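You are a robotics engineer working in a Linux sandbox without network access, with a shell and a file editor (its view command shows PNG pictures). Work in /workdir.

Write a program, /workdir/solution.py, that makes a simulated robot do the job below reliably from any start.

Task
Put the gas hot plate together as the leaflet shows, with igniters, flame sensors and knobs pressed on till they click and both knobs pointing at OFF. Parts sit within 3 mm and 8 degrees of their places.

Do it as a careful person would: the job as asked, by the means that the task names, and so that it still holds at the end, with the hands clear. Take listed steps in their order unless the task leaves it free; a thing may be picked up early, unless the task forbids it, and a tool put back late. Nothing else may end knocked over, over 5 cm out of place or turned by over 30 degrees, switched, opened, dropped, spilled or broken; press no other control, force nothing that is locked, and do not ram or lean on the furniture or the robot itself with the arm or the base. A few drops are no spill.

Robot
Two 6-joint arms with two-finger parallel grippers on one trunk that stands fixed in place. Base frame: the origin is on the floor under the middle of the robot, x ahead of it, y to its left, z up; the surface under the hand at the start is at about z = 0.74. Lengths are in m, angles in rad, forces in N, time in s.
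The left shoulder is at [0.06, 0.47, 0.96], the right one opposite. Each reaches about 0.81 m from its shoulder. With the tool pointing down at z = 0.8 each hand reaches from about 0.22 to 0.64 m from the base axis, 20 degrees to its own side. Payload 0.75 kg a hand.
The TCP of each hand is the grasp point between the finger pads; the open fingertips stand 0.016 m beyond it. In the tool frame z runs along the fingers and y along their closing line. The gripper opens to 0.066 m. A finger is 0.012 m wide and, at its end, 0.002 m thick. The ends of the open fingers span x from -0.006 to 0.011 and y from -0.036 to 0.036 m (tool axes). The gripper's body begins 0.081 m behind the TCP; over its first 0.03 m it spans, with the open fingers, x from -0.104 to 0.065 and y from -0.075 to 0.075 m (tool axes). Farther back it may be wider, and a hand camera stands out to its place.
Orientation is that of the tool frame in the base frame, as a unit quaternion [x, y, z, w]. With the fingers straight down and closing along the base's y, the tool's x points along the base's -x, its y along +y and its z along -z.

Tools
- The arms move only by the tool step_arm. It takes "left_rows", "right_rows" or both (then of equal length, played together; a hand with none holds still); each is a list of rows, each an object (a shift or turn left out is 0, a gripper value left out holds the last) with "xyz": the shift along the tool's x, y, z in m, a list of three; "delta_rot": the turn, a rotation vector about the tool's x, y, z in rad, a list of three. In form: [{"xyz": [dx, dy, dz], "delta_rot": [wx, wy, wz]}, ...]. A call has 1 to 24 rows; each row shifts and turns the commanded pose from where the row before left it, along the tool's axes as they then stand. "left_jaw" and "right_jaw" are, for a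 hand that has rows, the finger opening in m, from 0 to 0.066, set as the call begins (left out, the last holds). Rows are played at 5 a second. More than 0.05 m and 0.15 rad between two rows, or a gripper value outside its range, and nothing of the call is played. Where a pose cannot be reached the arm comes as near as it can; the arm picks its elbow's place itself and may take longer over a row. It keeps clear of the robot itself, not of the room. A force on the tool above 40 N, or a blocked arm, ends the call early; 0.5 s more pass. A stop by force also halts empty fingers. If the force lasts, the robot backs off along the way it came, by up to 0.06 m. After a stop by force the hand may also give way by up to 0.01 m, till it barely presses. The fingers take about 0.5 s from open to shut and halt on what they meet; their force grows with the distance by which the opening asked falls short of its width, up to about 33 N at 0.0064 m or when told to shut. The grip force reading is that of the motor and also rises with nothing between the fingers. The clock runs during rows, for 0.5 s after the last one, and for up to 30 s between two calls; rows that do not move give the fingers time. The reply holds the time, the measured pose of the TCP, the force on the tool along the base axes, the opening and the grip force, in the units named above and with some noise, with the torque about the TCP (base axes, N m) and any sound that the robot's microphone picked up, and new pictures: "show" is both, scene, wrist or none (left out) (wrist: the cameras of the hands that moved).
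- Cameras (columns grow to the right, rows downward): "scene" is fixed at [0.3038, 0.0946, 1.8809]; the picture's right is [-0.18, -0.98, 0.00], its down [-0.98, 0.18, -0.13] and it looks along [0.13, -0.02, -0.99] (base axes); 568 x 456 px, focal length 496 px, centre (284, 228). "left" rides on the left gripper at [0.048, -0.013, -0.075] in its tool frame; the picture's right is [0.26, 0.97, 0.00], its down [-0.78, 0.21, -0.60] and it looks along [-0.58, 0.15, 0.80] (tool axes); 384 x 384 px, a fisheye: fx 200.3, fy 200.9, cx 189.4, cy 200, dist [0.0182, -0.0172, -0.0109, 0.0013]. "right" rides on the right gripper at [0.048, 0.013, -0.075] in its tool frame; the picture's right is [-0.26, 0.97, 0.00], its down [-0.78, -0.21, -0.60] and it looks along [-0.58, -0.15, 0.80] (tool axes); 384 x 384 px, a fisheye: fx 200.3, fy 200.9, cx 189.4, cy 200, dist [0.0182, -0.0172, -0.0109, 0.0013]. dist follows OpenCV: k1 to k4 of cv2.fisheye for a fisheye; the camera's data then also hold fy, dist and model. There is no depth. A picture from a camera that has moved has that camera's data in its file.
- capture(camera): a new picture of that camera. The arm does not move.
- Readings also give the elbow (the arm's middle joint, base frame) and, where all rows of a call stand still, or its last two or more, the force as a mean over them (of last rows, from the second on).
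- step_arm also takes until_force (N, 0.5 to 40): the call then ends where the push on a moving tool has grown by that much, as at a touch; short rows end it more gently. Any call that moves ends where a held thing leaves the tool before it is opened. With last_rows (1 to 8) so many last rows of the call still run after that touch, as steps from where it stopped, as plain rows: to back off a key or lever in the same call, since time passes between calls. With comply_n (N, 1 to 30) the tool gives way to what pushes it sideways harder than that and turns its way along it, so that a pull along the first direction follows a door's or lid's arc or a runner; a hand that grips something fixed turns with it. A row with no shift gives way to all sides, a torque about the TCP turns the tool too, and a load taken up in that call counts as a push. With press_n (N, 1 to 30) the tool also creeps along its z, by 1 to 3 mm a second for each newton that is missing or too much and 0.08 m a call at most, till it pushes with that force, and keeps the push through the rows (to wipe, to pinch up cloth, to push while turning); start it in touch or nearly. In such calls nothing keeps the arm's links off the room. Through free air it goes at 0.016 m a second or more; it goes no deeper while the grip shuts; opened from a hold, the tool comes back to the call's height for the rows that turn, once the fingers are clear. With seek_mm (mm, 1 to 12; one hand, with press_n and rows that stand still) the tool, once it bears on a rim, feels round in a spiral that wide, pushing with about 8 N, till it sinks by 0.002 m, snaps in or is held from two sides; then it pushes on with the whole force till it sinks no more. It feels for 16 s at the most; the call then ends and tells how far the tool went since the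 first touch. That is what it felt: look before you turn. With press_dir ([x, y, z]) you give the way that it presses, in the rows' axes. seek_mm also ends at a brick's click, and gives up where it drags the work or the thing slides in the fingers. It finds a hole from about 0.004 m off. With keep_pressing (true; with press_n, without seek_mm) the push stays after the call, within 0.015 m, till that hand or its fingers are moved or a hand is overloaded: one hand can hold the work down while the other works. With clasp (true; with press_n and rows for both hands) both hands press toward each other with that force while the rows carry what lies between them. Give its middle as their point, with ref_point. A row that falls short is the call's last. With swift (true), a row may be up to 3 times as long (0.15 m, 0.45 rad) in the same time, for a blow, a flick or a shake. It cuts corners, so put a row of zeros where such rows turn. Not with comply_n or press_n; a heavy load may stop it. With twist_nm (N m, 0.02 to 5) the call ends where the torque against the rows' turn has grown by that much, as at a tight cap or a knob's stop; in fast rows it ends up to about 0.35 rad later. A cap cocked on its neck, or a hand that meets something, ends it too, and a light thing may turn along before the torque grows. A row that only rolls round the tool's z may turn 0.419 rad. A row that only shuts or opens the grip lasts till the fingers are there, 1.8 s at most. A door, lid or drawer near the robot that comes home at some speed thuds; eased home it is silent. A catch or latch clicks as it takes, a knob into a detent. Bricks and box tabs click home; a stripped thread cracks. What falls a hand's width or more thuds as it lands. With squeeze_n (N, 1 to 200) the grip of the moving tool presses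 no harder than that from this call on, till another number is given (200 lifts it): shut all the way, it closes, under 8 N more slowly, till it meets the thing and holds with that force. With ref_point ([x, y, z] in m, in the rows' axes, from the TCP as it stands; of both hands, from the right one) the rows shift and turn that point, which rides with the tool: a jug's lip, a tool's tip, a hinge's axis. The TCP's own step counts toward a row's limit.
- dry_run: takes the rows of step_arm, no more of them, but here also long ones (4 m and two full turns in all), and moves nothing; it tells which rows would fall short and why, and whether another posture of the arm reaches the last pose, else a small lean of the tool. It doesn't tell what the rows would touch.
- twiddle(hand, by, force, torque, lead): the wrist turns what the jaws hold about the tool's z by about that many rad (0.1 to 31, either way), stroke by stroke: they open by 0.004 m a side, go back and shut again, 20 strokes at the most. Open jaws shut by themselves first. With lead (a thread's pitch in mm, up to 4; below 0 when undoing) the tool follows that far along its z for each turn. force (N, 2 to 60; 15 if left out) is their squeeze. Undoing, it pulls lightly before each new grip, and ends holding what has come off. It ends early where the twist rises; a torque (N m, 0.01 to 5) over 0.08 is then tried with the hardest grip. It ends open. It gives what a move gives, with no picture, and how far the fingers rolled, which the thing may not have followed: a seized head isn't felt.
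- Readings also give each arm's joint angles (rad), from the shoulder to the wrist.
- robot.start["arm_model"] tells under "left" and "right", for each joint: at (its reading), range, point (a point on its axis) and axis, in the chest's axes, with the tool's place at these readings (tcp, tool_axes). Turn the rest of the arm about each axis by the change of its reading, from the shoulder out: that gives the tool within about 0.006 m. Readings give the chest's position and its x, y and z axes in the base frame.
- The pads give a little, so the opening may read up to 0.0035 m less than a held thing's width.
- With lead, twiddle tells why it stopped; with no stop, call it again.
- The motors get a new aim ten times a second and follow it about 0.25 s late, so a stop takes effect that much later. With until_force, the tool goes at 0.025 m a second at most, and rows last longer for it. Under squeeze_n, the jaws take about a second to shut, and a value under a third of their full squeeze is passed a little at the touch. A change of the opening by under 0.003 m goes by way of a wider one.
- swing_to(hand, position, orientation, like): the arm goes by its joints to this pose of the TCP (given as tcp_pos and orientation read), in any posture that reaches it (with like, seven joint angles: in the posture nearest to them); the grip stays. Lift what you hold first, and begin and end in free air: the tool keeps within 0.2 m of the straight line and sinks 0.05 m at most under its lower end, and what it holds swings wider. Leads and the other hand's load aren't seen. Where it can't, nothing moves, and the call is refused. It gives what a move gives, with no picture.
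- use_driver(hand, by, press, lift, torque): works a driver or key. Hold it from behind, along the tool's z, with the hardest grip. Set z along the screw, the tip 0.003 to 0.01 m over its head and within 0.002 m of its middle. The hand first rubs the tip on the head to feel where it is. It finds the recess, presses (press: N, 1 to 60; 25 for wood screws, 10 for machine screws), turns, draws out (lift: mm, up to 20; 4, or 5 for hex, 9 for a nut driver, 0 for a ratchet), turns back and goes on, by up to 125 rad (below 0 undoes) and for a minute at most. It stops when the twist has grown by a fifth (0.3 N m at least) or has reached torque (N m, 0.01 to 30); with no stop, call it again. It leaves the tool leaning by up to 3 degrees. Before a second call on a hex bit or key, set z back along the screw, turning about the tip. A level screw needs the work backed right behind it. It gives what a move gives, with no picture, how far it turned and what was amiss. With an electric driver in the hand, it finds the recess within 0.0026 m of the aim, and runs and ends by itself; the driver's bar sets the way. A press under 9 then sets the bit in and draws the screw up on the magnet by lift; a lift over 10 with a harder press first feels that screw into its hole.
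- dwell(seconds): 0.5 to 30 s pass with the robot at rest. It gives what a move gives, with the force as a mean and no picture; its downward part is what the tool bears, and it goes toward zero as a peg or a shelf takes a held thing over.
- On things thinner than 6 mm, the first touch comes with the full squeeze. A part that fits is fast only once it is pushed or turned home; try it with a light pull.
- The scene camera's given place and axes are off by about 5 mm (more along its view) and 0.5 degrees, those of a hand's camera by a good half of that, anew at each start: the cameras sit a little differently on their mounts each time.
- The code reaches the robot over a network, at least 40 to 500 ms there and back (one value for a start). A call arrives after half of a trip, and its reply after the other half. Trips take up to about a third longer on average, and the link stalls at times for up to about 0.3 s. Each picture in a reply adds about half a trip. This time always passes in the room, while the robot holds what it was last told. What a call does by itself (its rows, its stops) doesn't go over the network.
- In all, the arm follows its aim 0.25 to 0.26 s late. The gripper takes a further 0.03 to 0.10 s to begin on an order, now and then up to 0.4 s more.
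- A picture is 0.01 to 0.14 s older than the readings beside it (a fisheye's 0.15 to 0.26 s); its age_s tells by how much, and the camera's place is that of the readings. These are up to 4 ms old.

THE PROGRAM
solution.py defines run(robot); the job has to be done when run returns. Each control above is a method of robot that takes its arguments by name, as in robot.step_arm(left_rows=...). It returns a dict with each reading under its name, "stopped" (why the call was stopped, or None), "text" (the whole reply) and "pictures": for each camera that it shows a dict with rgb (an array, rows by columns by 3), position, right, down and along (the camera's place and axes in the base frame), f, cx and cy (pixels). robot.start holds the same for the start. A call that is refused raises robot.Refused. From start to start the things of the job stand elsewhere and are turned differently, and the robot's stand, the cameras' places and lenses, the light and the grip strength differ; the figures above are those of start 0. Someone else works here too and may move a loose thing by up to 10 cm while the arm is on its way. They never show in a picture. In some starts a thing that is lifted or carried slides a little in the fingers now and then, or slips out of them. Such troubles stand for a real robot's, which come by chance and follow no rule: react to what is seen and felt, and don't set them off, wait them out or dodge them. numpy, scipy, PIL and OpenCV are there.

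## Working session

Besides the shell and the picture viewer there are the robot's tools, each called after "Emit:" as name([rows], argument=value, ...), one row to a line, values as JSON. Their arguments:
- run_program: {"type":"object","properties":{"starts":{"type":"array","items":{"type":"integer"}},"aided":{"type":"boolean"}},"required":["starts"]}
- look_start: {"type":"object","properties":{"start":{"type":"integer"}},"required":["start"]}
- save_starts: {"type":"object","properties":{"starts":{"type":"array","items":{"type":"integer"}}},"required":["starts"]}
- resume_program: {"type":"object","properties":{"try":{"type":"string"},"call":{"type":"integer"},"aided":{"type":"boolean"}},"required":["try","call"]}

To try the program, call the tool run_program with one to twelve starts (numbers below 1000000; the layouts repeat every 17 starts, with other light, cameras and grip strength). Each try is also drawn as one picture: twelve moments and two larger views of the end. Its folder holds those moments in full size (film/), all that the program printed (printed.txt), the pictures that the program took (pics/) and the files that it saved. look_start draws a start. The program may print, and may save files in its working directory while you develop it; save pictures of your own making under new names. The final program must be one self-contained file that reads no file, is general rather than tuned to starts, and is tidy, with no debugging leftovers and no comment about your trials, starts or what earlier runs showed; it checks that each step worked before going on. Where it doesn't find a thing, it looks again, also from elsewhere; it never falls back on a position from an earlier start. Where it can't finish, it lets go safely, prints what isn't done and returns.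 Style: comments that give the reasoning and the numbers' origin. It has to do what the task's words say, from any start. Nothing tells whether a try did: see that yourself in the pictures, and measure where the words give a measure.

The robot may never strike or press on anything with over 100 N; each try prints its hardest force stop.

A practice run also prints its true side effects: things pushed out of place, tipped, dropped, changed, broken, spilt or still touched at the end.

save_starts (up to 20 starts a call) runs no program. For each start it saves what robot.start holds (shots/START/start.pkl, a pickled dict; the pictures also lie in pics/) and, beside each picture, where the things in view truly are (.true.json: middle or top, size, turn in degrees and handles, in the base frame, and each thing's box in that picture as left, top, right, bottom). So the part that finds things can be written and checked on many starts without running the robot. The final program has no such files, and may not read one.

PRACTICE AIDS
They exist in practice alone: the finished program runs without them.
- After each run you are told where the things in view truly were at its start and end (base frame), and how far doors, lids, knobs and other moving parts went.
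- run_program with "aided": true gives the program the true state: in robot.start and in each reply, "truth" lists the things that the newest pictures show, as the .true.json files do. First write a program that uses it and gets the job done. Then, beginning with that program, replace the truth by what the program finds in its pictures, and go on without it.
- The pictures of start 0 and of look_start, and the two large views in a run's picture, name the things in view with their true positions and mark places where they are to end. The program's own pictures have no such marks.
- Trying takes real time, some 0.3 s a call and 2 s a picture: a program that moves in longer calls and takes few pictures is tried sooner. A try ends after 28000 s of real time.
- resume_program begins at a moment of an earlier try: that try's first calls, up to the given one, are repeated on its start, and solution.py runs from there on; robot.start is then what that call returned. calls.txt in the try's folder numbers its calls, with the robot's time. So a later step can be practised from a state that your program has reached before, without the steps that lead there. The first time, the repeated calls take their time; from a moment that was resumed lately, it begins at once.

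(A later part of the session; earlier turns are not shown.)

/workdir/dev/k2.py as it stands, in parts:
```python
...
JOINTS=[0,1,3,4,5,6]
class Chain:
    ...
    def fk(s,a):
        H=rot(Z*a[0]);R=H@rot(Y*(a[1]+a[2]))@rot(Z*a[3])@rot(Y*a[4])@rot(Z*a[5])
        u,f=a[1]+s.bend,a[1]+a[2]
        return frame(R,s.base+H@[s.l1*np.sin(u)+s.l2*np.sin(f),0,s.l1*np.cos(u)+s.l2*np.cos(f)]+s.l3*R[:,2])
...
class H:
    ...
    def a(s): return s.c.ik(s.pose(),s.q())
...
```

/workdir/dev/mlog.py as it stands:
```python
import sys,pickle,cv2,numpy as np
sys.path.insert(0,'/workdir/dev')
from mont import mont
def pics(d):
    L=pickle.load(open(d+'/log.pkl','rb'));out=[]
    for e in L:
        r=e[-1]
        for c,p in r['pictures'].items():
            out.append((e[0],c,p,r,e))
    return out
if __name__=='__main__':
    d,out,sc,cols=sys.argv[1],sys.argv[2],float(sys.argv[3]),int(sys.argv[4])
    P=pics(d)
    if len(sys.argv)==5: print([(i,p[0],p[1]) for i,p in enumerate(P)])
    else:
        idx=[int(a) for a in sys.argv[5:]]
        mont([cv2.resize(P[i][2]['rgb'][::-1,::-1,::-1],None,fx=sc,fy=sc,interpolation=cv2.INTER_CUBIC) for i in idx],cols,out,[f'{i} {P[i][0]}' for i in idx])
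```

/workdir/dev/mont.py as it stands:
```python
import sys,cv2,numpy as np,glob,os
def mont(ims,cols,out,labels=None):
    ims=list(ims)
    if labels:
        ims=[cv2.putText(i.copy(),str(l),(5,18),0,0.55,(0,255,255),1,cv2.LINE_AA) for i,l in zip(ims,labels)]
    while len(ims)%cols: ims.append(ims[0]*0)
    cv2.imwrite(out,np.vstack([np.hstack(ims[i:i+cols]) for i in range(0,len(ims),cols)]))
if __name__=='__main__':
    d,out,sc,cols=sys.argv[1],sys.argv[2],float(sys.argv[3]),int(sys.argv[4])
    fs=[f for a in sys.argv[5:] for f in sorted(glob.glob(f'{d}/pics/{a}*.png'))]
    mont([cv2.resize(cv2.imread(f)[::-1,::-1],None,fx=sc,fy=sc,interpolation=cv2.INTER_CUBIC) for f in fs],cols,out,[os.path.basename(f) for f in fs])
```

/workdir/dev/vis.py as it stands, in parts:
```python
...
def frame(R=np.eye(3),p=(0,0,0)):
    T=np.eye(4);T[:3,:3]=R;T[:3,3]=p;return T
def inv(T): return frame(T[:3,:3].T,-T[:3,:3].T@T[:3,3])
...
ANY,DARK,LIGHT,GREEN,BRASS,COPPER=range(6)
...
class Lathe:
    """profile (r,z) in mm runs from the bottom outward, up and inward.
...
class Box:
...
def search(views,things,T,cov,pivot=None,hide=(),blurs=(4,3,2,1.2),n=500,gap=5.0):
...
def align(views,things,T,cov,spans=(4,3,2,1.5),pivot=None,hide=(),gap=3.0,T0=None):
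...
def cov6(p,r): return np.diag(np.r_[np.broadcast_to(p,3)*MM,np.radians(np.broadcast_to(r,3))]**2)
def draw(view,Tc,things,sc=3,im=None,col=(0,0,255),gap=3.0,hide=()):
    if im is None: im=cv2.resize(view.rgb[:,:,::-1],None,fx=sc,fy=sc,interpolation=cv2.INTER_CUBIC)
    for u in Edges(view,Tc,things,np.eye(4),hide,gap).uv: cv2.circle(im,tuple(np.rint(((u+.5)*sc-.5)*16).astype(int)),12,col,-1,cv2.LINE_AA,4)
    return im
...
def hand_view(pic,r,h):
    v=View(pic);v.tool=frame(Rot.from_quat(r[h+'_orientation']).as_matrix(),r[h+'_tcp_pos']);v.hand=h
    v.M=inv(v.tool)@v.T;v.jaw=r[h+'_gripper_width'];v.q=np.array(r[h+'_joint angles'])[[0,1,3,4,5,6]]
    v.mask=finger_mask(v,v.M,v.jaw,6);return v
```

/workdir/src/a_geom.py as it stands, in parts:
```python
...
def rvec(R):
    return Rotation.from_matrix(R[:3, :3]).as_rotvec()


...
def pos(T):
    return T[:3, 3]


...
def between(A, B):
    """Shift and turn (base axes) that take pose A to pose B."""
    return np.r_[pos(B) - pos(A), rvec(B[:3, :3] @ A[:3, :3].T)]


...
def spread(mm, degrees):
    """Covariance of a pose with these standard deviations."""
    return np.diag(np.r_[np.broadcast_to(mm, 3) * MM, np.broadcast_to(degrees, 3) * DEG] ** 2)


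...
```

View /workdir/tmp/a.png

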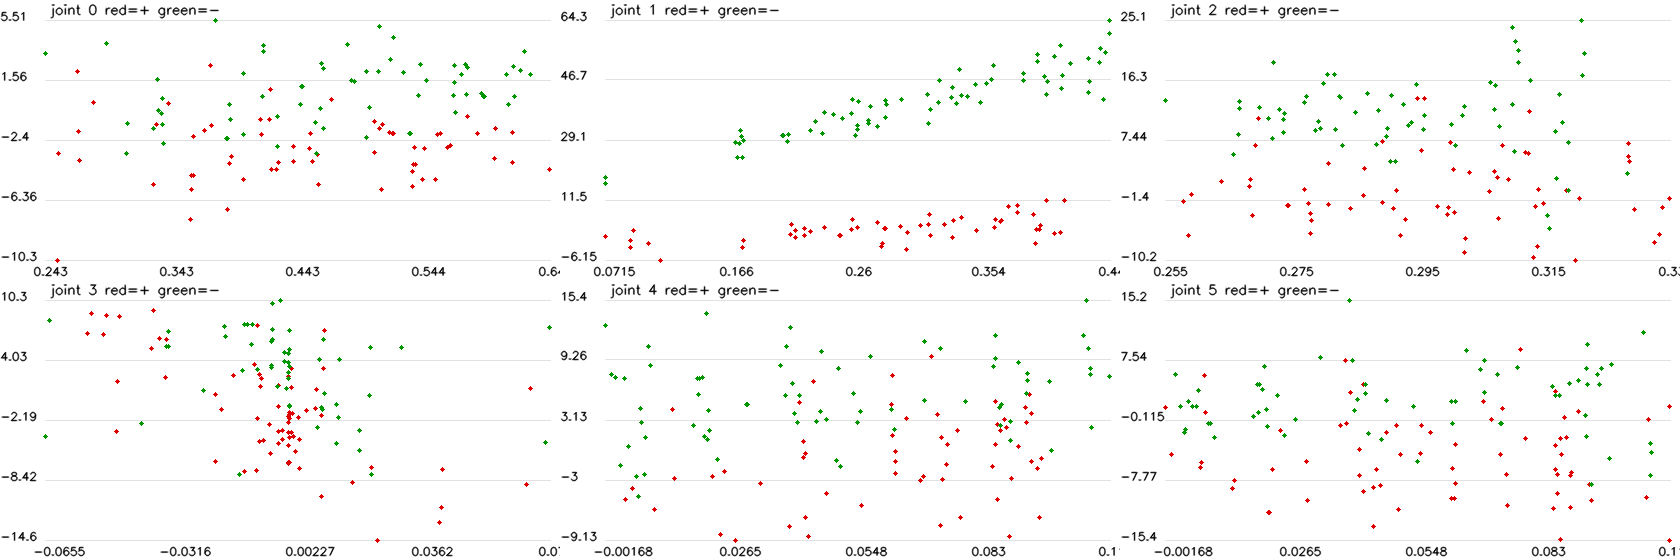

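```bash
cd /workdir && cat > dev/shapes.py <<'EOF'
from vis import *
G=dict(bx=12.,by=95.,R=40.,zd=4.,Rn=17.,zn=18.,riL=12.5,riS=9.5,RnS=14.,ch=2.,pr=34.,pf=34.,pinr=1.25,zp=14.,sx=-71.,sy=30.,wr=5.8,wz=1.5,sr=2.6,sz=12.,hx=94.2,hy=179.2,hz=-54.,zi=6.5,zf=4.,jr=3.4,lip=3.,ez=-0.6,zb=-60.,mx=162.,my=422.,ox=-55.,oy=0.,R0=40.,cz=2.)
def case_shape(g=G):
    S=[Box((-g['hx'],-g['hy'],-g['lip']),(g['hx'],g['hy'],g['ez']),LIGHT,use='t'),Box((-g['hx']+.5,-g['hy']+.5,g['hz']),(g['hx']-.5,g['hy']-.5,-g['lip']),use='')]
    for sg,ri,Rn in ((1,g['riL'],g['Rn']),(-1,g['riS'],g['RnS'])):
        c=(g['bx'],sg*g['by'])
        S.append(Lathe([(0,0),(g['R0'],0),(g['R'],g['zd']),(0,g['zd'])],DARK,at=c))
        S.append(Lathe([(0,0),(Rn,0),(Rn,g['zn']),(ri+g['ch'],g['zn']),(ri,g['zn']-g['cz']),(ri,g['zf']),(0,g['zf'])],rims=(),walls=(),creases=(4,),at=c))
        S.append(Lathe([(0,0),(g['jr'],g['zf']),(g['jr'],g['zi']),(0,g['zi'])],BRASS,at=c,walls=()))
        S.append(Lathe([(0,g['zd']),(g['pinr'],g['zd']),(g['pinr'],g['zp']),(0,g['zp'])],BRASS,at=(g['bx']+g['pr'],sg*g['by'])))
        S.append(Lathe([(0,0),(g['wr'],0),(g['wr'],g['wz']),(0,g['wz'])],DARK,at=(g['sx'],sg*g['sy'])))
        S.append(Lathe([(0,g['wz']),(g['sr'],g['wz']),(g['sr'],g['sz']),(0,g['sz'])],BRASS,at=(g['sx'],sg*g['sy'])))
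    return S
def board_shape(g=G):
    return [Box((g['ox']-g['mx'],g['oy']-g['my'],g['zb']-0.1),(g['ox']+g['mx'],g['oy']+g['my'],g['zb']),GREEN,use='',creases='t')]
EOF
cat > tmp/t.py <<'EOF'
import sys;sys.path.insert(0,'dev')
from mlog import *
from shapes import *
np.set_printoptions(precision=1, suppress=True, linewidth=160)
d=int(sys.argv[1]);P=pics(f'runs/008_start{d}')
C=frame(p={2:(0.505,-0.04,0.812),5:(0.555,0.06,0.812),11:(0.505,-0.04,0.812)}[d]);S=case_shape()+board_shape();th=[(S,np.eye(4))]
out=[];ims=[]
for i,p in enumerate(P):
    v=hand_view(p[2],p[3],p[1]);pv=v.T[:3,3];best=None
    T=search([(v,v.T)],th,C,cov6(8,3),pv,blurs=(7,5,4,3,2,1.2),n=600)
    T,q,H=align([(v,v.T)],th,T,cov6(10,4),pivot=pv,T0=C)
    Tc=C@inv(T)@v.T
    sd=np.sqrt(np.diag(np.linalg.inv(H)))
    print(i,p[1][0],round(q,2),(Tc[:3,3]-v.T[:3,3])*1000,np.degrees(rvec(Tc[:3,:3]@v.T[:3,:3].T)),sd[:3]*1e3,np.degrees(sd[3:]))
    out.append((i,Tc,q,H))
    ims.append(draw(v,Tc,[(S,C)],sc=1)[::-1,::-1])
pickle.dump(out,open(f'tmp/al{d}.pkl','wb'))
mont(ims[:20],5,f'tmp/a{d}.png',[str(i) for i in range(20)])
EOF
python3 tmp/t.py 2 > tmp/o2 & python3 tmp/t.py 5 > tmp/o5; wait; python3 tmp/t.py 11 > tmp/o11; cat tmp/o2; cut -c1-60 tmp/o5 | paste - <(cut -c1-60 tmp/o11)
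```

```text
0 l 0.74 [ 5.6 -1.4  6.1] [1.  4.2 0.4] [3.4 0.8 1.8] [0.2 0.6 0.2]
1 l 0.72 [ 5.4 -0.9  2.5] [ 0.5  4.1 -0.9] [0.6 0.8 1.7] [0.1 0.2 0.1]
2 l 0.78 [7.6 5.2 1.8] [2.9 2.7 1. ] [0.8 0.6 0.7] [0.1 0.2 0.1]
3 l 0.81 [9.1 7.3 4.6] [3.2 2.2 1.5] [0.9 0.8 0.7] [0.1 0.2 0.1]
4 l 0.73 [ 8.7  6.8 -0.5] [2.9 2.5 1. ] [0.8 1.3 1.5] [0.2 0.3 0.1]
5 l 0.66 [4.4 3.1 2. ] [ 1.3  4.2 -0.4] [1.2 0.8 0.7] [0.1 0.2 0.2]
6 l 0.82 [12.2  9.6  0.6] [2.4 1.2 2.3] [0.5 0.7 0.6] [0.1 0.1 0.2]
7 l 0.83 [-0.2 -0.2 -3.5] [0.5 2.4 0.2] [4.7 2.2 7.9] [0.5 1.8 0.3]
8 l 0.86 [ 5.9  4.5 -0.6] [2.  2.7 1.2] [0.8 0.4 0.7] [0.1 0.2 0.1]
9 l 0.71 [7.2 3.2 3.8] [2.3 3.5 1. ] [0.9 0.5 1. ] [0.1 0.2 0.1]
10 l 0.64 [4.6 2.2 2. ] [ 1.1  3.9 -1. ] [1.  1.4 1.4] [0.1 0.2 0.1]
11 l 0.69 [6.9 4.8 4.2] [2.5 3.4 0.5] [0.8 1.  0.7] [0.1 0.2 0.1]
12 l 0.79 [6.4 6.  0.6] [2.6 3.1 0.3] [0.4 0.3 0.4] [0.1 0.1 0.1]
13 l 0.7 [7.6 5.4 3.9] [2.7 3.2 0.8] [0.7 0.8 0.6] [0.1 0.2 0.1]
14 l 0.85 [-1.   2.3 -0.7] [1.1 2.4 0.8] [2.7 4.1 2.4] [0.7 0.6 0.4]
15 l 0.83 [ 7.6  6.9 -0.4] [2.3 3.1 0.4] [0.3 0.4 0.5] [0.1 0.1 0.1]
16 l 0.77 [7.  5.7 2.5] [2.7 3.1 0.3] [0.8 1.  0.8] [0.1 0.2 0.1]
17 l 0.74 [11.9  8.7  0.2] [2.4 0.7 2.5] [0.9 1.3 0.9] [0.1 0.2 0.2]
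18 l 0.57 [ 4.7 -0.2  3.7] [-0.   4.2 -1.9] [1.  0.8 0.6] [0.1 0.2 0.1]
19 l 0.91 [4.  6.2 2.6] [2.  2.3 0.9] [1.7 4.4 2.6] [0.6 0.6 0.3]
20 l 0.73 [7.3 5.7 1.9] [2.8 2.2 1.8] [1.  1.3 1. ] [0.1 0.2 0.2]
21 l 0.85 [7.2 7.2 0.5] [2.3 2.1 2.7] [0.5 0.3 0.4] [0.1 0.2 0.1]
22 r 0.84 [10.7 -1.4 -3. ] [-0.8  1.5 -3.2] [0.5 0.7 0.6] [0.1 0.1 0.2]
23 r 0.87 [ 8.7 -1.9 -3.4] [-1.   1.5 -2.8] [0.5 0.7 0.6] [0.1 0.1 0.2]
24 r 0.8 [ 0.9  0.1 -1.1] [-0.7  2.5 -2.2] [0.7 0.4 0.5] [0.1 0.1 0.1]
25 r 0.89 [ 2.4  0.2 -2. ] [-0.5  2.4 -2.1] [0.3 0.3 0.3] [0.1 0.1 0.1]
26 r 0.8 [ 1.  -6.2 -4.1] [-0.7  2.8 -1.5] [0.7 0.4 0.5] [0.1 0.2 0.1]
27 r 0.94 [ 0.2  2.2 -0.7] [-0.2  2.  -1.8] [1.8 0.9 0.4] [0.2 0.4 0.1]
28 r 0.84 [-0.7  1.2 -2.8] [-0.1  2.3 -2.3] [0.9 0.9 0.8] [0.1 0.2 0.1]
29 r 0.88 [4.9 9.5 0.5] [-0.6  2.5 -2.4] [1.9 2.1 1. ] [0.4 0.3 0.1]
30 r 0.83 [-4.   3.4 -2.4] [ 0.4  2.1 -2.4] [1.  0.5 0.8] [0.1 0.2 0.1]
31 r 0.81 [ 2.1 -3.5 -2. ] [-1.2  2.  -2.2] [0.6 0.6 1. ] [0.1 0.2 0.1]
32 r 0.86 [ 1.8 -0.2 -1.8] [ 0.1  2.9 -1.3] [0.4 0.2 0.3] [0.1 0.1 0.1]
33 r 0.87 [ 9.2 -0.8 -3.6] [-0.8  2.  -2.3] [0.4 0.3 0.3] [0.1 0.1 0.1]
34 r 0.9 [ 3.1  3.2 -3.3] [-0.3  2.  -2.3] [1.9 3.7 2.1] [0.6 0.4 0.2]
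35 r 0.85 [ 1.6  6.9 -1.3] [ 1.4  2.4 -1.4] [0.5 1.  1.3] [0.1 0.2 0.1]
36 r 0.79 [-1.3 -3.5 -2.4] [ 0.   2.6 -2. ] [0.8 0.8 0.5] [0.1 0.1 0.1]
37 r 0.72 [ 3.1 -2.7  2.2] [ 0.7  0.8 -2.6] [6.7 8.9 6.8] [1.3 0.7 0.7]
38 r 0.85 [-2.2 -0.2 -1.4] [-0.   2.4 -1.9] [0.8 1.  0.6] [0.1 0.1 0.1]
39 r 0.85 [ 0.4  4.3 -2.5] [-0.3  2.2 -2.3] [1.4 1.7 1.8] [0.3 0.4 0.1]
40 r 0.89 [ 8.5 -0.4 -2.5] [-0.6  2.4 -2. ] [0.5 0.3 0.3] [0.1 0.1 0.1]
41 r 0.81 [12.1  1.3 -4.3] [-1.5  1.3 -3.1] [0.3 0.9 1. ] [0.1 0.2 0.1]
42 r 0.79 [ 1.5  1.5 -1.5] [-0.2  2.5 -2.2] [1.2 1.1 0.8] [0.1 0.3 0.2]
43 r 0.85 [ 4.8 -0.1 -2.8] [-0.2  2.5 -1.5] [0.7 0.6 0.8] [0.1 0.2 0.2]
0 l 0.72 [-6.6 -2.   3. ] [-1.3 -0.6  3.6] [1.9 1.2 1.4] [0.	0 l 0.79 [ 5.1 -8.6  3.5] [ 2.6 -2.7 -1.3] [3.1 0.9 1.3] [0.
1 l 0.74 [-2.2 -1.9  5.3] [-1.5  1.   3.6] [0.7 1.8 1.6] [0.	1 l 0.73 [ 2.  -8.5  0.1] [ 1.7 -3.6 -0.5] [0.6 0.9 1.7] [0.
2 l 0.77 [-5.  -0.3  3.1] [-2.3  1.5  3.2] [0.7 0.6 0.8] [0.	2 l 0.79 [ -6.  -15.1  -2.9] [-1.1 -3.7 -1.1] [0.8 0.7 0.6] 
3 l 0.84 [-3.1 -2.4  4.8] [-1.8  1.1  2.9] [0.9 0.8 0.9] [0.	3 l 0.76 [ -2.7 -12.5  -6.7] [-0.9 -3.6 -0.6] [0.7 0.7 0.5] 
4 l 0.75 [-1.5 -3.3  6.3] [-2.1  1.6  3.2] [0.5 1.  1.5] [0.	4 l 0.71 [ 0.8 -8.8  1.4] [-1.1 -2.8 -2.2] [0.7 1.  1.3] [0.
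5 l 0.81 [-3.6  0.3  2.7] [-2.4  1.1  3.1] [0.6 0.5 0.7] [0.	5 l 0.74 [ -2.5 -11.3   2.9] [ 0.7 -3.6 -0.8] [1.2 0.8 0.8] 
6 l 0.77 [-1.6 -0.5  7.5] [-2.8  2.2  2.6] [0.5 0.9 1. ] [0.	6 l 0.76 [-4.6 -9.4  0.2] [-1.7 -2.5 -2.7] [0.5 0.6 0.6] [0.
7 l 0.88 [-4.8 -0.4  1.4] [-2.2 -0.8  3.3] [1.9 1.9 1.1] [0.	7 l 0.76 [ 2.5 -7.2  2.7] [ 1.4 -3.6 -1.1] [5.5 3.1 7.6] [0.
8 l 0.81 [-2.3 -2.2  3.5] [-2.6  0.4  2.8] [0.6 0.4 0.4] [0.	8 l 0.83 [ -1.4 -11.6  -1. ] [ 0.4 -4.5 -1.4] [0.8 0.4 0.9] 
9 l 0.78 [-5.  -1.   2.3] [-1.4 -0.1  3.5] [0.8 1.  0.8] [0.	9 l 0.72 [ -0.8 -10.5  -5. ] [ 0.5 -3.6 -1.7] [0.9 0.5 0.9] 
10 l 0.74 [-2.9 -0.7  2. ] [-1.7  1.1  3.5] [0.7 0.9 1.5] [0	10 l 0.66 [-1.5 -7.9 -1.2] [ 1.2 -3.8 -0.7] [1.1 2.3 1.4] [0
11 l 0.79 [-4.6 -0.4  2.3] [-1.7  0.7  3.5] [0.6 0.5 0.6] [0	11 l 0.73 [-3.4 -9.5 -3.4] [ 0.4 -3.8 -1.4] [0.8 1.  0.6] [0
12 l 0.76 [-4.9 -0.9  3. ] [-2.   1.3  3.3] [0.7 0.6 1. ] [0	12 l 0.8 [ -3.2 -14.   -2.7] [-0.2 -3.9 -0.2] [0.4 0.3 0.4] 
13 l 0.92 [-3.4 -2.6  3.2] [-1.8  0.2  3.2] [0.7 0.4 0.7] [0	13 l 0.71 [ -4.1 -11.6  -4.7] [-0.3 -3.6 -1.3] [0.8 0.8 0.6]
14 l 0.72 [-3.4 -2.   1.9] [-2.  -0.4  3.3] [1.5 2.  1. ] [0	14 l 0.81 [-1.6 -4.  -2.5] [ 1.1 -5.1 -1.4] [3.1 5.7 2.9] [1
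15 l 0.79 [-2.9 -1.7  3.2] [-2.6  0.6  2.9] [0.5 0.3 0.3] [0	15 l 0.81 [ -2.2 -12.9  -0.5] [-0.7 -3.5 -1.6] [0.3 0.3 0.4]
16 l 0.64 [-4.  -3.6 -2.8] [-1.2 -1.4  3.6] [1.4 3.9 8.2] [0	16 l 0.76 [ -2.  -11.8  -5.2] [-0.2 -3.9 -1. ] [0.8 0.9 0.9]
17 l 0.73 [-6.6 -2.4  4.3] [-1.2 -0.5  3.8] [1.6 0.8 1.1] [0	17 l 0.75 [ -4.3 -11.    0.7] [-1.3 -2.2 -3.7] [0.9 0.8 1.1]
18 l 0.76 [ 3.6 -1.7  5.9] [-1.8  0.3  3.3] [1.  1.5 0.7] [0	18 l 0.62 [-4.1 -7.9 -1.5] [ 2.3 -2.9 -0.2] [1.  0.8 0.5] [0
19 l 0.67 [ 1.9 -4.1  4.5] [-2.1  0.1  3.2] [1.2 1.5 0.9] [0	19 l 0.82 [-1.9 -5.3 -9. ] [ 0.6 -4.9 -1.6] [2.5 4.9 2.5] [0
20 l 0.65 [-0.6 -1.5 -3.8] [-1.7 -1.2  3.4] [1.  4.6 7.5] [0	20 l 0.71 [ -2.7 -13.9  -0.3] [-0.7 -3.4 -2.4] [1.  1.2 1. ]
21 l 0.82 [-3.2 -0.6  4.7] [-2.2  1.4  2.7] [0.5 0.5 0.5] [0	21 l 0.75 [-1.7 -5.9 -2.1] [-0.2 -3.9 -1.6] [0.5 0.4 0.3] [0
22 r 0.68 [-4.4 -7.1  4.8] [ 4.4  3.4 -3.3] [0.8 0.8 1.5] [0	22 r 0.8 [-5.6  5.3 -1. ] [ 2.9  1.3 -1.3] [0.5 0.7 0.7] [0.
23 r 0.82 [ 0.8 -0.9  0.6] [ 4.6 -0.6 -3.3] [9.1 3.  9.5] [0	23 r 0.82 [-4.5  3.9 -2. ] [ 2.9  0.5 -1.4] [0.6 0.7 0.6] [0
24 r 0.7 [-7.1 -4.5  8.8] [ 4.4  3.5 -2.7] [0.6 0.7 0.9] [0.	24 r 0.81 [-4.2  4.8 -4.5] [ 1.6 -1.  -2.8] [0.6 0.5 0.5] [0
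25 r 0.82 [-1.2 -6.  -3.6] [ 4.8 -0.7 -2.8] [7.6 5.3 6.9] [1	25 r 0.86 [-2.6  4.4 -3.7] [ 1.9 -0.8 -2.7] [0.3 0.2 0.3] [0
26 r 0.79 [ 3.  -6.2 -1.7] [ 4.3  0.9 -3.1] [7.5 6.9 5.2] [1	26 r 0.74 [-4.7  3.4 -2.8] [ 2.   0.3 -2.9] [0.8 0.6 0.7] [0
27 r 0.83 [-5.2 -5.7  6.1] [ 4.8 -0.8 -3.7] [1.9 0.9 1. ] [0	27 r 0.89 [-2.7  3.7 -3.3] [ 1.  -1.7 -2.5] [1.8 1.  0.5] [0
28 r 0.82 [1.2 2.6 1.5] [ 3.7 -1.3 -3.7] [9.5 6.2 9.6] [1.5 	28 r 0.75 [-3.3  2.9 -3.4] [ 1.5 -1.5 -2.7] [1.  0.9 0.8] [0
29 r 0.65 [-7.4 -6.7  4.8] [ 4.6  1.6 -3.8] [1.3 0.9 1.3] [0	29 r 0.77 [-2.1 -0.3 -5.4] [ 1.1 -2.4 -2.6] [3.2 5.5 3.2] [1
30 r 0.72 [-9.6 -2.7  5.7] [ 4.4  2.2 -3.7] [0.8 1.  1.3] [0	30 r 0.83 [-4.3  3.  -4.2] [ 0.6 -2.  -2.9] [1.1 0.5 0.7] [0
31 r 0.66 [-7.8 -1.7  6.2] [ 3.3  3.9 -3.4] [0.5 1.4 1.3] [0	31 r 0.78 [-4.1  3.4 -6.1] [ 2.  -0.5 -2.6] [0.7 0.7 1.1] [0
32 r 0.73 [-8.6  1.3  7.7] [ 4.1 -0.3 -4.5] [1.2 2.  3.6] [0	32 r 0.86 [-1.6  3.4 -1.3] [ 1.9 -0.1 -2.9] [0.5 0.3 0.4] [0
33 r 0.72 [-7.4 -2.4  9.1] [ 4.8  1.5 -3.7] [1.  2.5 0.8] [0	33 r 0.85 [-2.1  3.  -2.9] [ 2.6 -0.6 -1.8] [0.4 0.3 0.3] [0
34 r 0.76 [-5.7 -4.4  8.7] [ 4.8  2.4 -2.6] [0.8 0.7 0.6] [0	34 r 0.74 [-2.6  1.8 -3.6] [ 1.2 -1.8 -2.6] [2.2 3.9 2. ] [0
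35 r 0.87 [-8.3 -7.8  5.4] [ 5.2 -0.8 -3.2] [2.4 2.  1.2] [0	35 r 0.76 [-0.   2.1 -0.3] [ 0.5 -0.4 -3.6] [0.6 1.1 1.7] [0
36 r 0.62 [  1.2 -12.5   7. ] [ 4.4  0.6 -4.4] [1.  0.9 0.8]	36 r 0.78 [-3.3  2.5 -2.8] [ 1.5 -1.1 -2.9] [0.8 0.7 0.6] [0
37 r 0.73 [ 0.9 -1.1 -0.7] [ 4.4 -1.9 -4.1] [9.1 2.1 6.5] [0	37 r 0.68 [ 0.4 -0.2 -4. ] [ 2.7 -1.1 -1.1] [6.7 8.8 6.5] [1
38 r 0.75 [-5.4 -6.7  9.1] [ 5.1  1.8 -2.1] [0.9 0.8 1.1] [0	38 r 0.81 [-3.   2.1 -2.3] [ 1.2 -1.  -3.1] [0.9 0.8 0.6] [0
39 r 0.79 [ 0.7 -1.3  0.2] [ 4.1 -1.1 -4.3] [9.  4.8 9.5] [1	39 r 0.76 [-2.2  3.6 -2.3] [ 1.5 -1.3 -2.7] [1.6 1.8 1.8] [0
40 r 0.72 [-4.1 -0.3 10.9] [ 4.2 -0.6 -4.3] [4.5 3.7 5.6] [1	40 r 0.9 [-2.3  3.1 -1.9] [ 2.4 -0.4 -2.3] [0.4 0.3 0.3] [0.
41 r 0.7 [-6.8  0.3  8.8] [ 3.9  1.5 -4.4] [0.8 1.2 1.2] [0.	41 r 0.8 [-2.7  6.4 -3.4] [ 2.5  0.7 -1.7] [0.3 0.9 1.1] [0.
42 r 0.89 [-5.9 -4.4  7.6] [ 4.9  0.  -2.7] [1.6 2.3 1.3] [0	42 r 0.76 [-2.4  2.5 -2.8] [ 1.6 -1.2 -2.6] [1.4 1.1 0.8] [0
43 r 0.76 [-8.7 -2.7  8.2] [ 4.5  2.2 -2.9] [0.9 0.9 1. ] [0	43 r 0.85 [-1.5  2.8 -3.4] [ 2.3 -0.7 -2.3] [0.7 0.6 0.7] [0
```

```bash
cd /workdir && cat > tmp/t2.py <<'EOF'
import sys;sys.path.insert(0,'dev')
exec(open('src/a_geom.py').read());exec(open('dev/k2.py').read())
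from mlog import pics
import vis
np.set_printoptions(precision=1, suppress=True, linewidth=200)
st=pickle.load(open('shots/4/start.pkl','rb'));C={h:Chain(st,h) for h in ('left','right')}
def levers(a,c):
    T=c.fk(a);h=np.array([np.cos(a[0]),np.sin(a[0]),0]);f=a[1]+a[2];u=a[1]+c.bend
    return c.l1*np.sin(u),c.l2*np.sin(f),c.l3*(T[:3,2]@h)
sets=[]
for d in (2,5,11):
    log=pickle.load(open(f'runs/008_start{d}/log.pkl','rb'));al=pickle.load(open(f'tmp/al{d}.pkl','rb'));k=0;rows={'left':[],'right':[]};prev={}
    for tag,h,cmd,r in log:
        c=C[h];a=np.array(r[h+'_joint angles'])[JOINTS]*c.sign
        if tag=='rest':
            v=vis.hand_view(r['pictures'][h],r,h);i,Tc,q,H=al[k];k+=1
            T0=c.fk(a)@v.M
            J=np.array([between(T0,c.fk(a+1e-5*e)@v.M)/1e-5 for e in np.eye(6)]).T
            Hd=H-np.linalg.inv(spread(10,4))*0.999
            x=between(v.T,Tc);x=np.linalg.solve(Hd,H@x) if np.linalg.eigvalsh(Hd).min()>0 else x
            rows[h].append(dict(a=a,J=J,x=x,H=Hd,T=v.T,s=np.sign(a-prev[h]),L=levers(a,c),c=c))
        prev[h]=a
    sets+=[(d,h,rows[h]) for h in rows]
def feats(r,use):
    J=r['J'];R=r['T'][:3,:3];L=r['L'];F=[];a=r['a']
    if 'off' in use: F.append((J,0.04))
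    if 'mount' in use: F+= [(np.vstack([R,0*R]),0.003),(np.vstack([0*R,R]),0.005)]
    if 'base' in use:
        p=pos(r['T'])-r['c'].base;F+=[(np.vstack([np.eye(3),0*R]),0.003),(np.vstack([np.cross(np.eye(3),p).T,np.eye(3)]),0.01)]
    if 'flex' in use: F.append((J[:,1:5]*[L[0]+.55*L[1]+.2*L[2],L[1]+.4*L[2],L[2]*np.sin(a[3]),L[2]],0.1))
    if 'lash' in use: F.append((J*r['s'],0.005))
    if 'gain' in use: F.append((J*a,0.01))
    if 'sin' in use: F+=[(J*np.sin(a),0.01),(J*np.cos(a),0.01)]
    if 'sin2' in use: F+=[(J*np.sin(2*a),0.01),(J*np.cos(2*a),0.01)]
    if 'tool' in use:
        T=r['c'].fk(a);p=pos(r['T'])-pos(T);F+=[(np.vstack([np.cross(T[:3,:3].T,p).T,T[:3,:3]]),0.03)]
    return np.hstack([f for f,s in F]),np.concatenate([np.full(f.shape[1],s) for f,s in F])
for use in ('off','off mount','tool mount','off mount flex','off mount base','off mount tool','off mount lash','off mount gain','off mount sin','off mount sin2','off mount flex lash base tool','off mount flex lash base tool sin sin2'):
    out=[]
    for d,h,rows in sets:
        FS=[feats(r,use.split()) for r in rows];sg=FS[0][1];W=[np.linalg.inv(np.linalg.inv(r['H'])+spread(0.5,0.1)) for r in rows]
        res=[]
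        for leave in range(len(rows)):
            A=np.diag(sg**-2);b=0
            for i,(r,(F,_),w) in enumerate(zip(rows,FS,W)):
                if i!=leave: A=A+F.T@w@F;b=b+F.T@w@r['x']
            p=np.linalg.solve(A,b);e=rows[leave]['x']-FS[leave][0]@p
            if np.sqrt(np.diag(np.linalg.inv(rows[leave]['H'])))[:3].max()<0.0012: res.append(e)
        res=np.array(res);out.append(f"{np.sqrt((res[:,:3]**2).mean())*1e3:.2f}mm {np.degrees(np.sqrt((res[:,3:]**2).mean())):.2f}")
        if use in('off mount flex','off mount lash'): print('   ',d,h,p*1e3)
    print(use.ljust(40),' | '.join(out))
EOF
python3 tmp/t2.py
```

```text
off                                      3.02mm 0.52 | 2.75mm 0.18 | 1.07mm 0.21 | 3.69mm 0.47 | 3.43mm 0.38 | 1.51mm 0.28
off mount                                2.53mm 0.30 | 1.73mm 0.22 | 1.00mm 0.24 | 1.94mm 0.36 | 1.94mm 0.24 | 1.46mm 0.23
tool mount                               3.66mm 1.62 | 3.51mm 1.11 | 1.19mm 0.58 | 2.19mm 2.37 | 4.10mm 1.58 | 2.14mm 0.94
    2 left [  6.4  25.  -17.2  10.9  67.6 -20.2   4.5   3.7   2.5   7.3  -5.7  -5.1 -23.9 -32.9  20.8  37.8]
    2 right [-19.7  16.5  -1.6  22.4  33.7  11.    4.5   0.3   3.    2.2  -2.1  -1.7 -15.2 -35.1   9.1  10.3]
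    5 left [   5.7   -8.1    0.2  -22.9   -9.5  -43.1   -1.     0.3   -2.6   -4.6    0.7   -0.8    3.4   22.  -124.   -50.8]
    5 right [ -22.2  -23.9   -8.1   82.2  -18.9    8.6   -1.9   -0.5   -7.2  -13.5    3.1    1.9    9.3  105.7 -214.6 -116.2]
    11 left [-24.7 -16.6  22.8  42.  -50.7 -11.2  -3.6   2.2   4.7  -5.    4.8   4.1  25.4 -19.7 -27.8 -34. ]
    11 right [  4.9 -21.6  30.7  10.1 -35.8  46.6  -1.5  -1.5   1.9  -1.5  -3.2  -1.6  28.6 -40.6 -16.7 -16. ]
off mount flex                           2.41mm 0.32 | 1.71mm 0.21 | 1.00mm 0.23 | 1.76mm 0.31 | 1.79mm 0.26 | 1.40mm 0.21
off mount base                           0.65mm 0.16 | 0.98mm 0.16 | 0.75mm 0.11 | 1.42mm 0.23 | 0.95mm 0.16 | 0.84mm 0.15
off mount tool                           2.52mm 0.30 | 1.73mm 0.22 | 1.00mm 0.24 | 1.96mm 0.37 | 1.93mm 0.24 | 1.46mm 0.23
    2 left [  7.1   8.6 -19.2  10.1  68.  -18.8   4.4   3.4   4.6  10.2  -5.3  -4.8   0.9  -1.1  -1.3   0.3   0.4   0.4]
    2 right [-19.1   6.5  -7.5  21.4  33.   11.9   4.4   0.1   4.1   4.   -1.9  -1.3  -0.3  -0.1  -0.   -0.4   0.6  -0.4]
    5 left [  5.3  -6.    5.6 -23.  -13.1 -43.1  -0.7   0.4  -2.9  -3.4   0.6  -0.6  -0.    0.3   0.4   2.   -0.8   2.1]
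    5 right [-21.1 -16.9  14.6  81.4 -18.1  10.5  -2.6  -1.7  -7.6 -14.    3.3   2.4   2.7   0.3   0.   -2.5  -1.3   1.5]
    11 left [-24.8  -3.3  12.7  43.  -53.5 -11.7  -3.8   2.4   3.3  -6.2   4.1   3.6  -0.3   0.9   0.6  -0.8  -1.7   0.8]
    11 right [  3.8  -7.5  14.5  12.  -35.6  44.5  -1.2  -1.5   0.8  -3.1  -4.   -2.4   0.7   0.7  -0.5   0.5  -0.8  -1.3]
off mount lash                           2.53mm 0.31 | 1.78mm 0.22 | 1.05mm 0.25 | 2.16mm 0.34 | 1.93mm 0.24 | 1.44mm 0.22
off mount gain                           2.21mm 0.33 | 1.56mm 0.23 | 1.00mm 0.24 | 1.63mm 0.31 | 1.72mm 0.28 | 1.35mm 0.23
off mount sin                            2.09mm 0.34 | 1.44mm 0.23 | 0.98mm 0.25 | 1.60mm 0.35 | 1.71mm 0.29 | 1.34mm 0.22
off mount sin2                           2.08mm 0.34 | 1.40mm 0.23 | 0.98mm 0.26 | 1.62mm 0.34 | 1.73mm 0.29 | 1.29mm 0.22
off mount flex lash base tool            0.67mm 0.15 | 0.97mm 0.15 | 0.77mm 0.12 | 1.35mm 0.24 | 0.99mm 0.15 | 0.82mm 0.15
off mount flex lash base tool sin sin2   0.75mm 0.15 | 0.97mm 0.16 | 0.78mm 0.14 | 1.40mm 0.25 | 1.03mm 0.15 | 0.83mm 0.16
```

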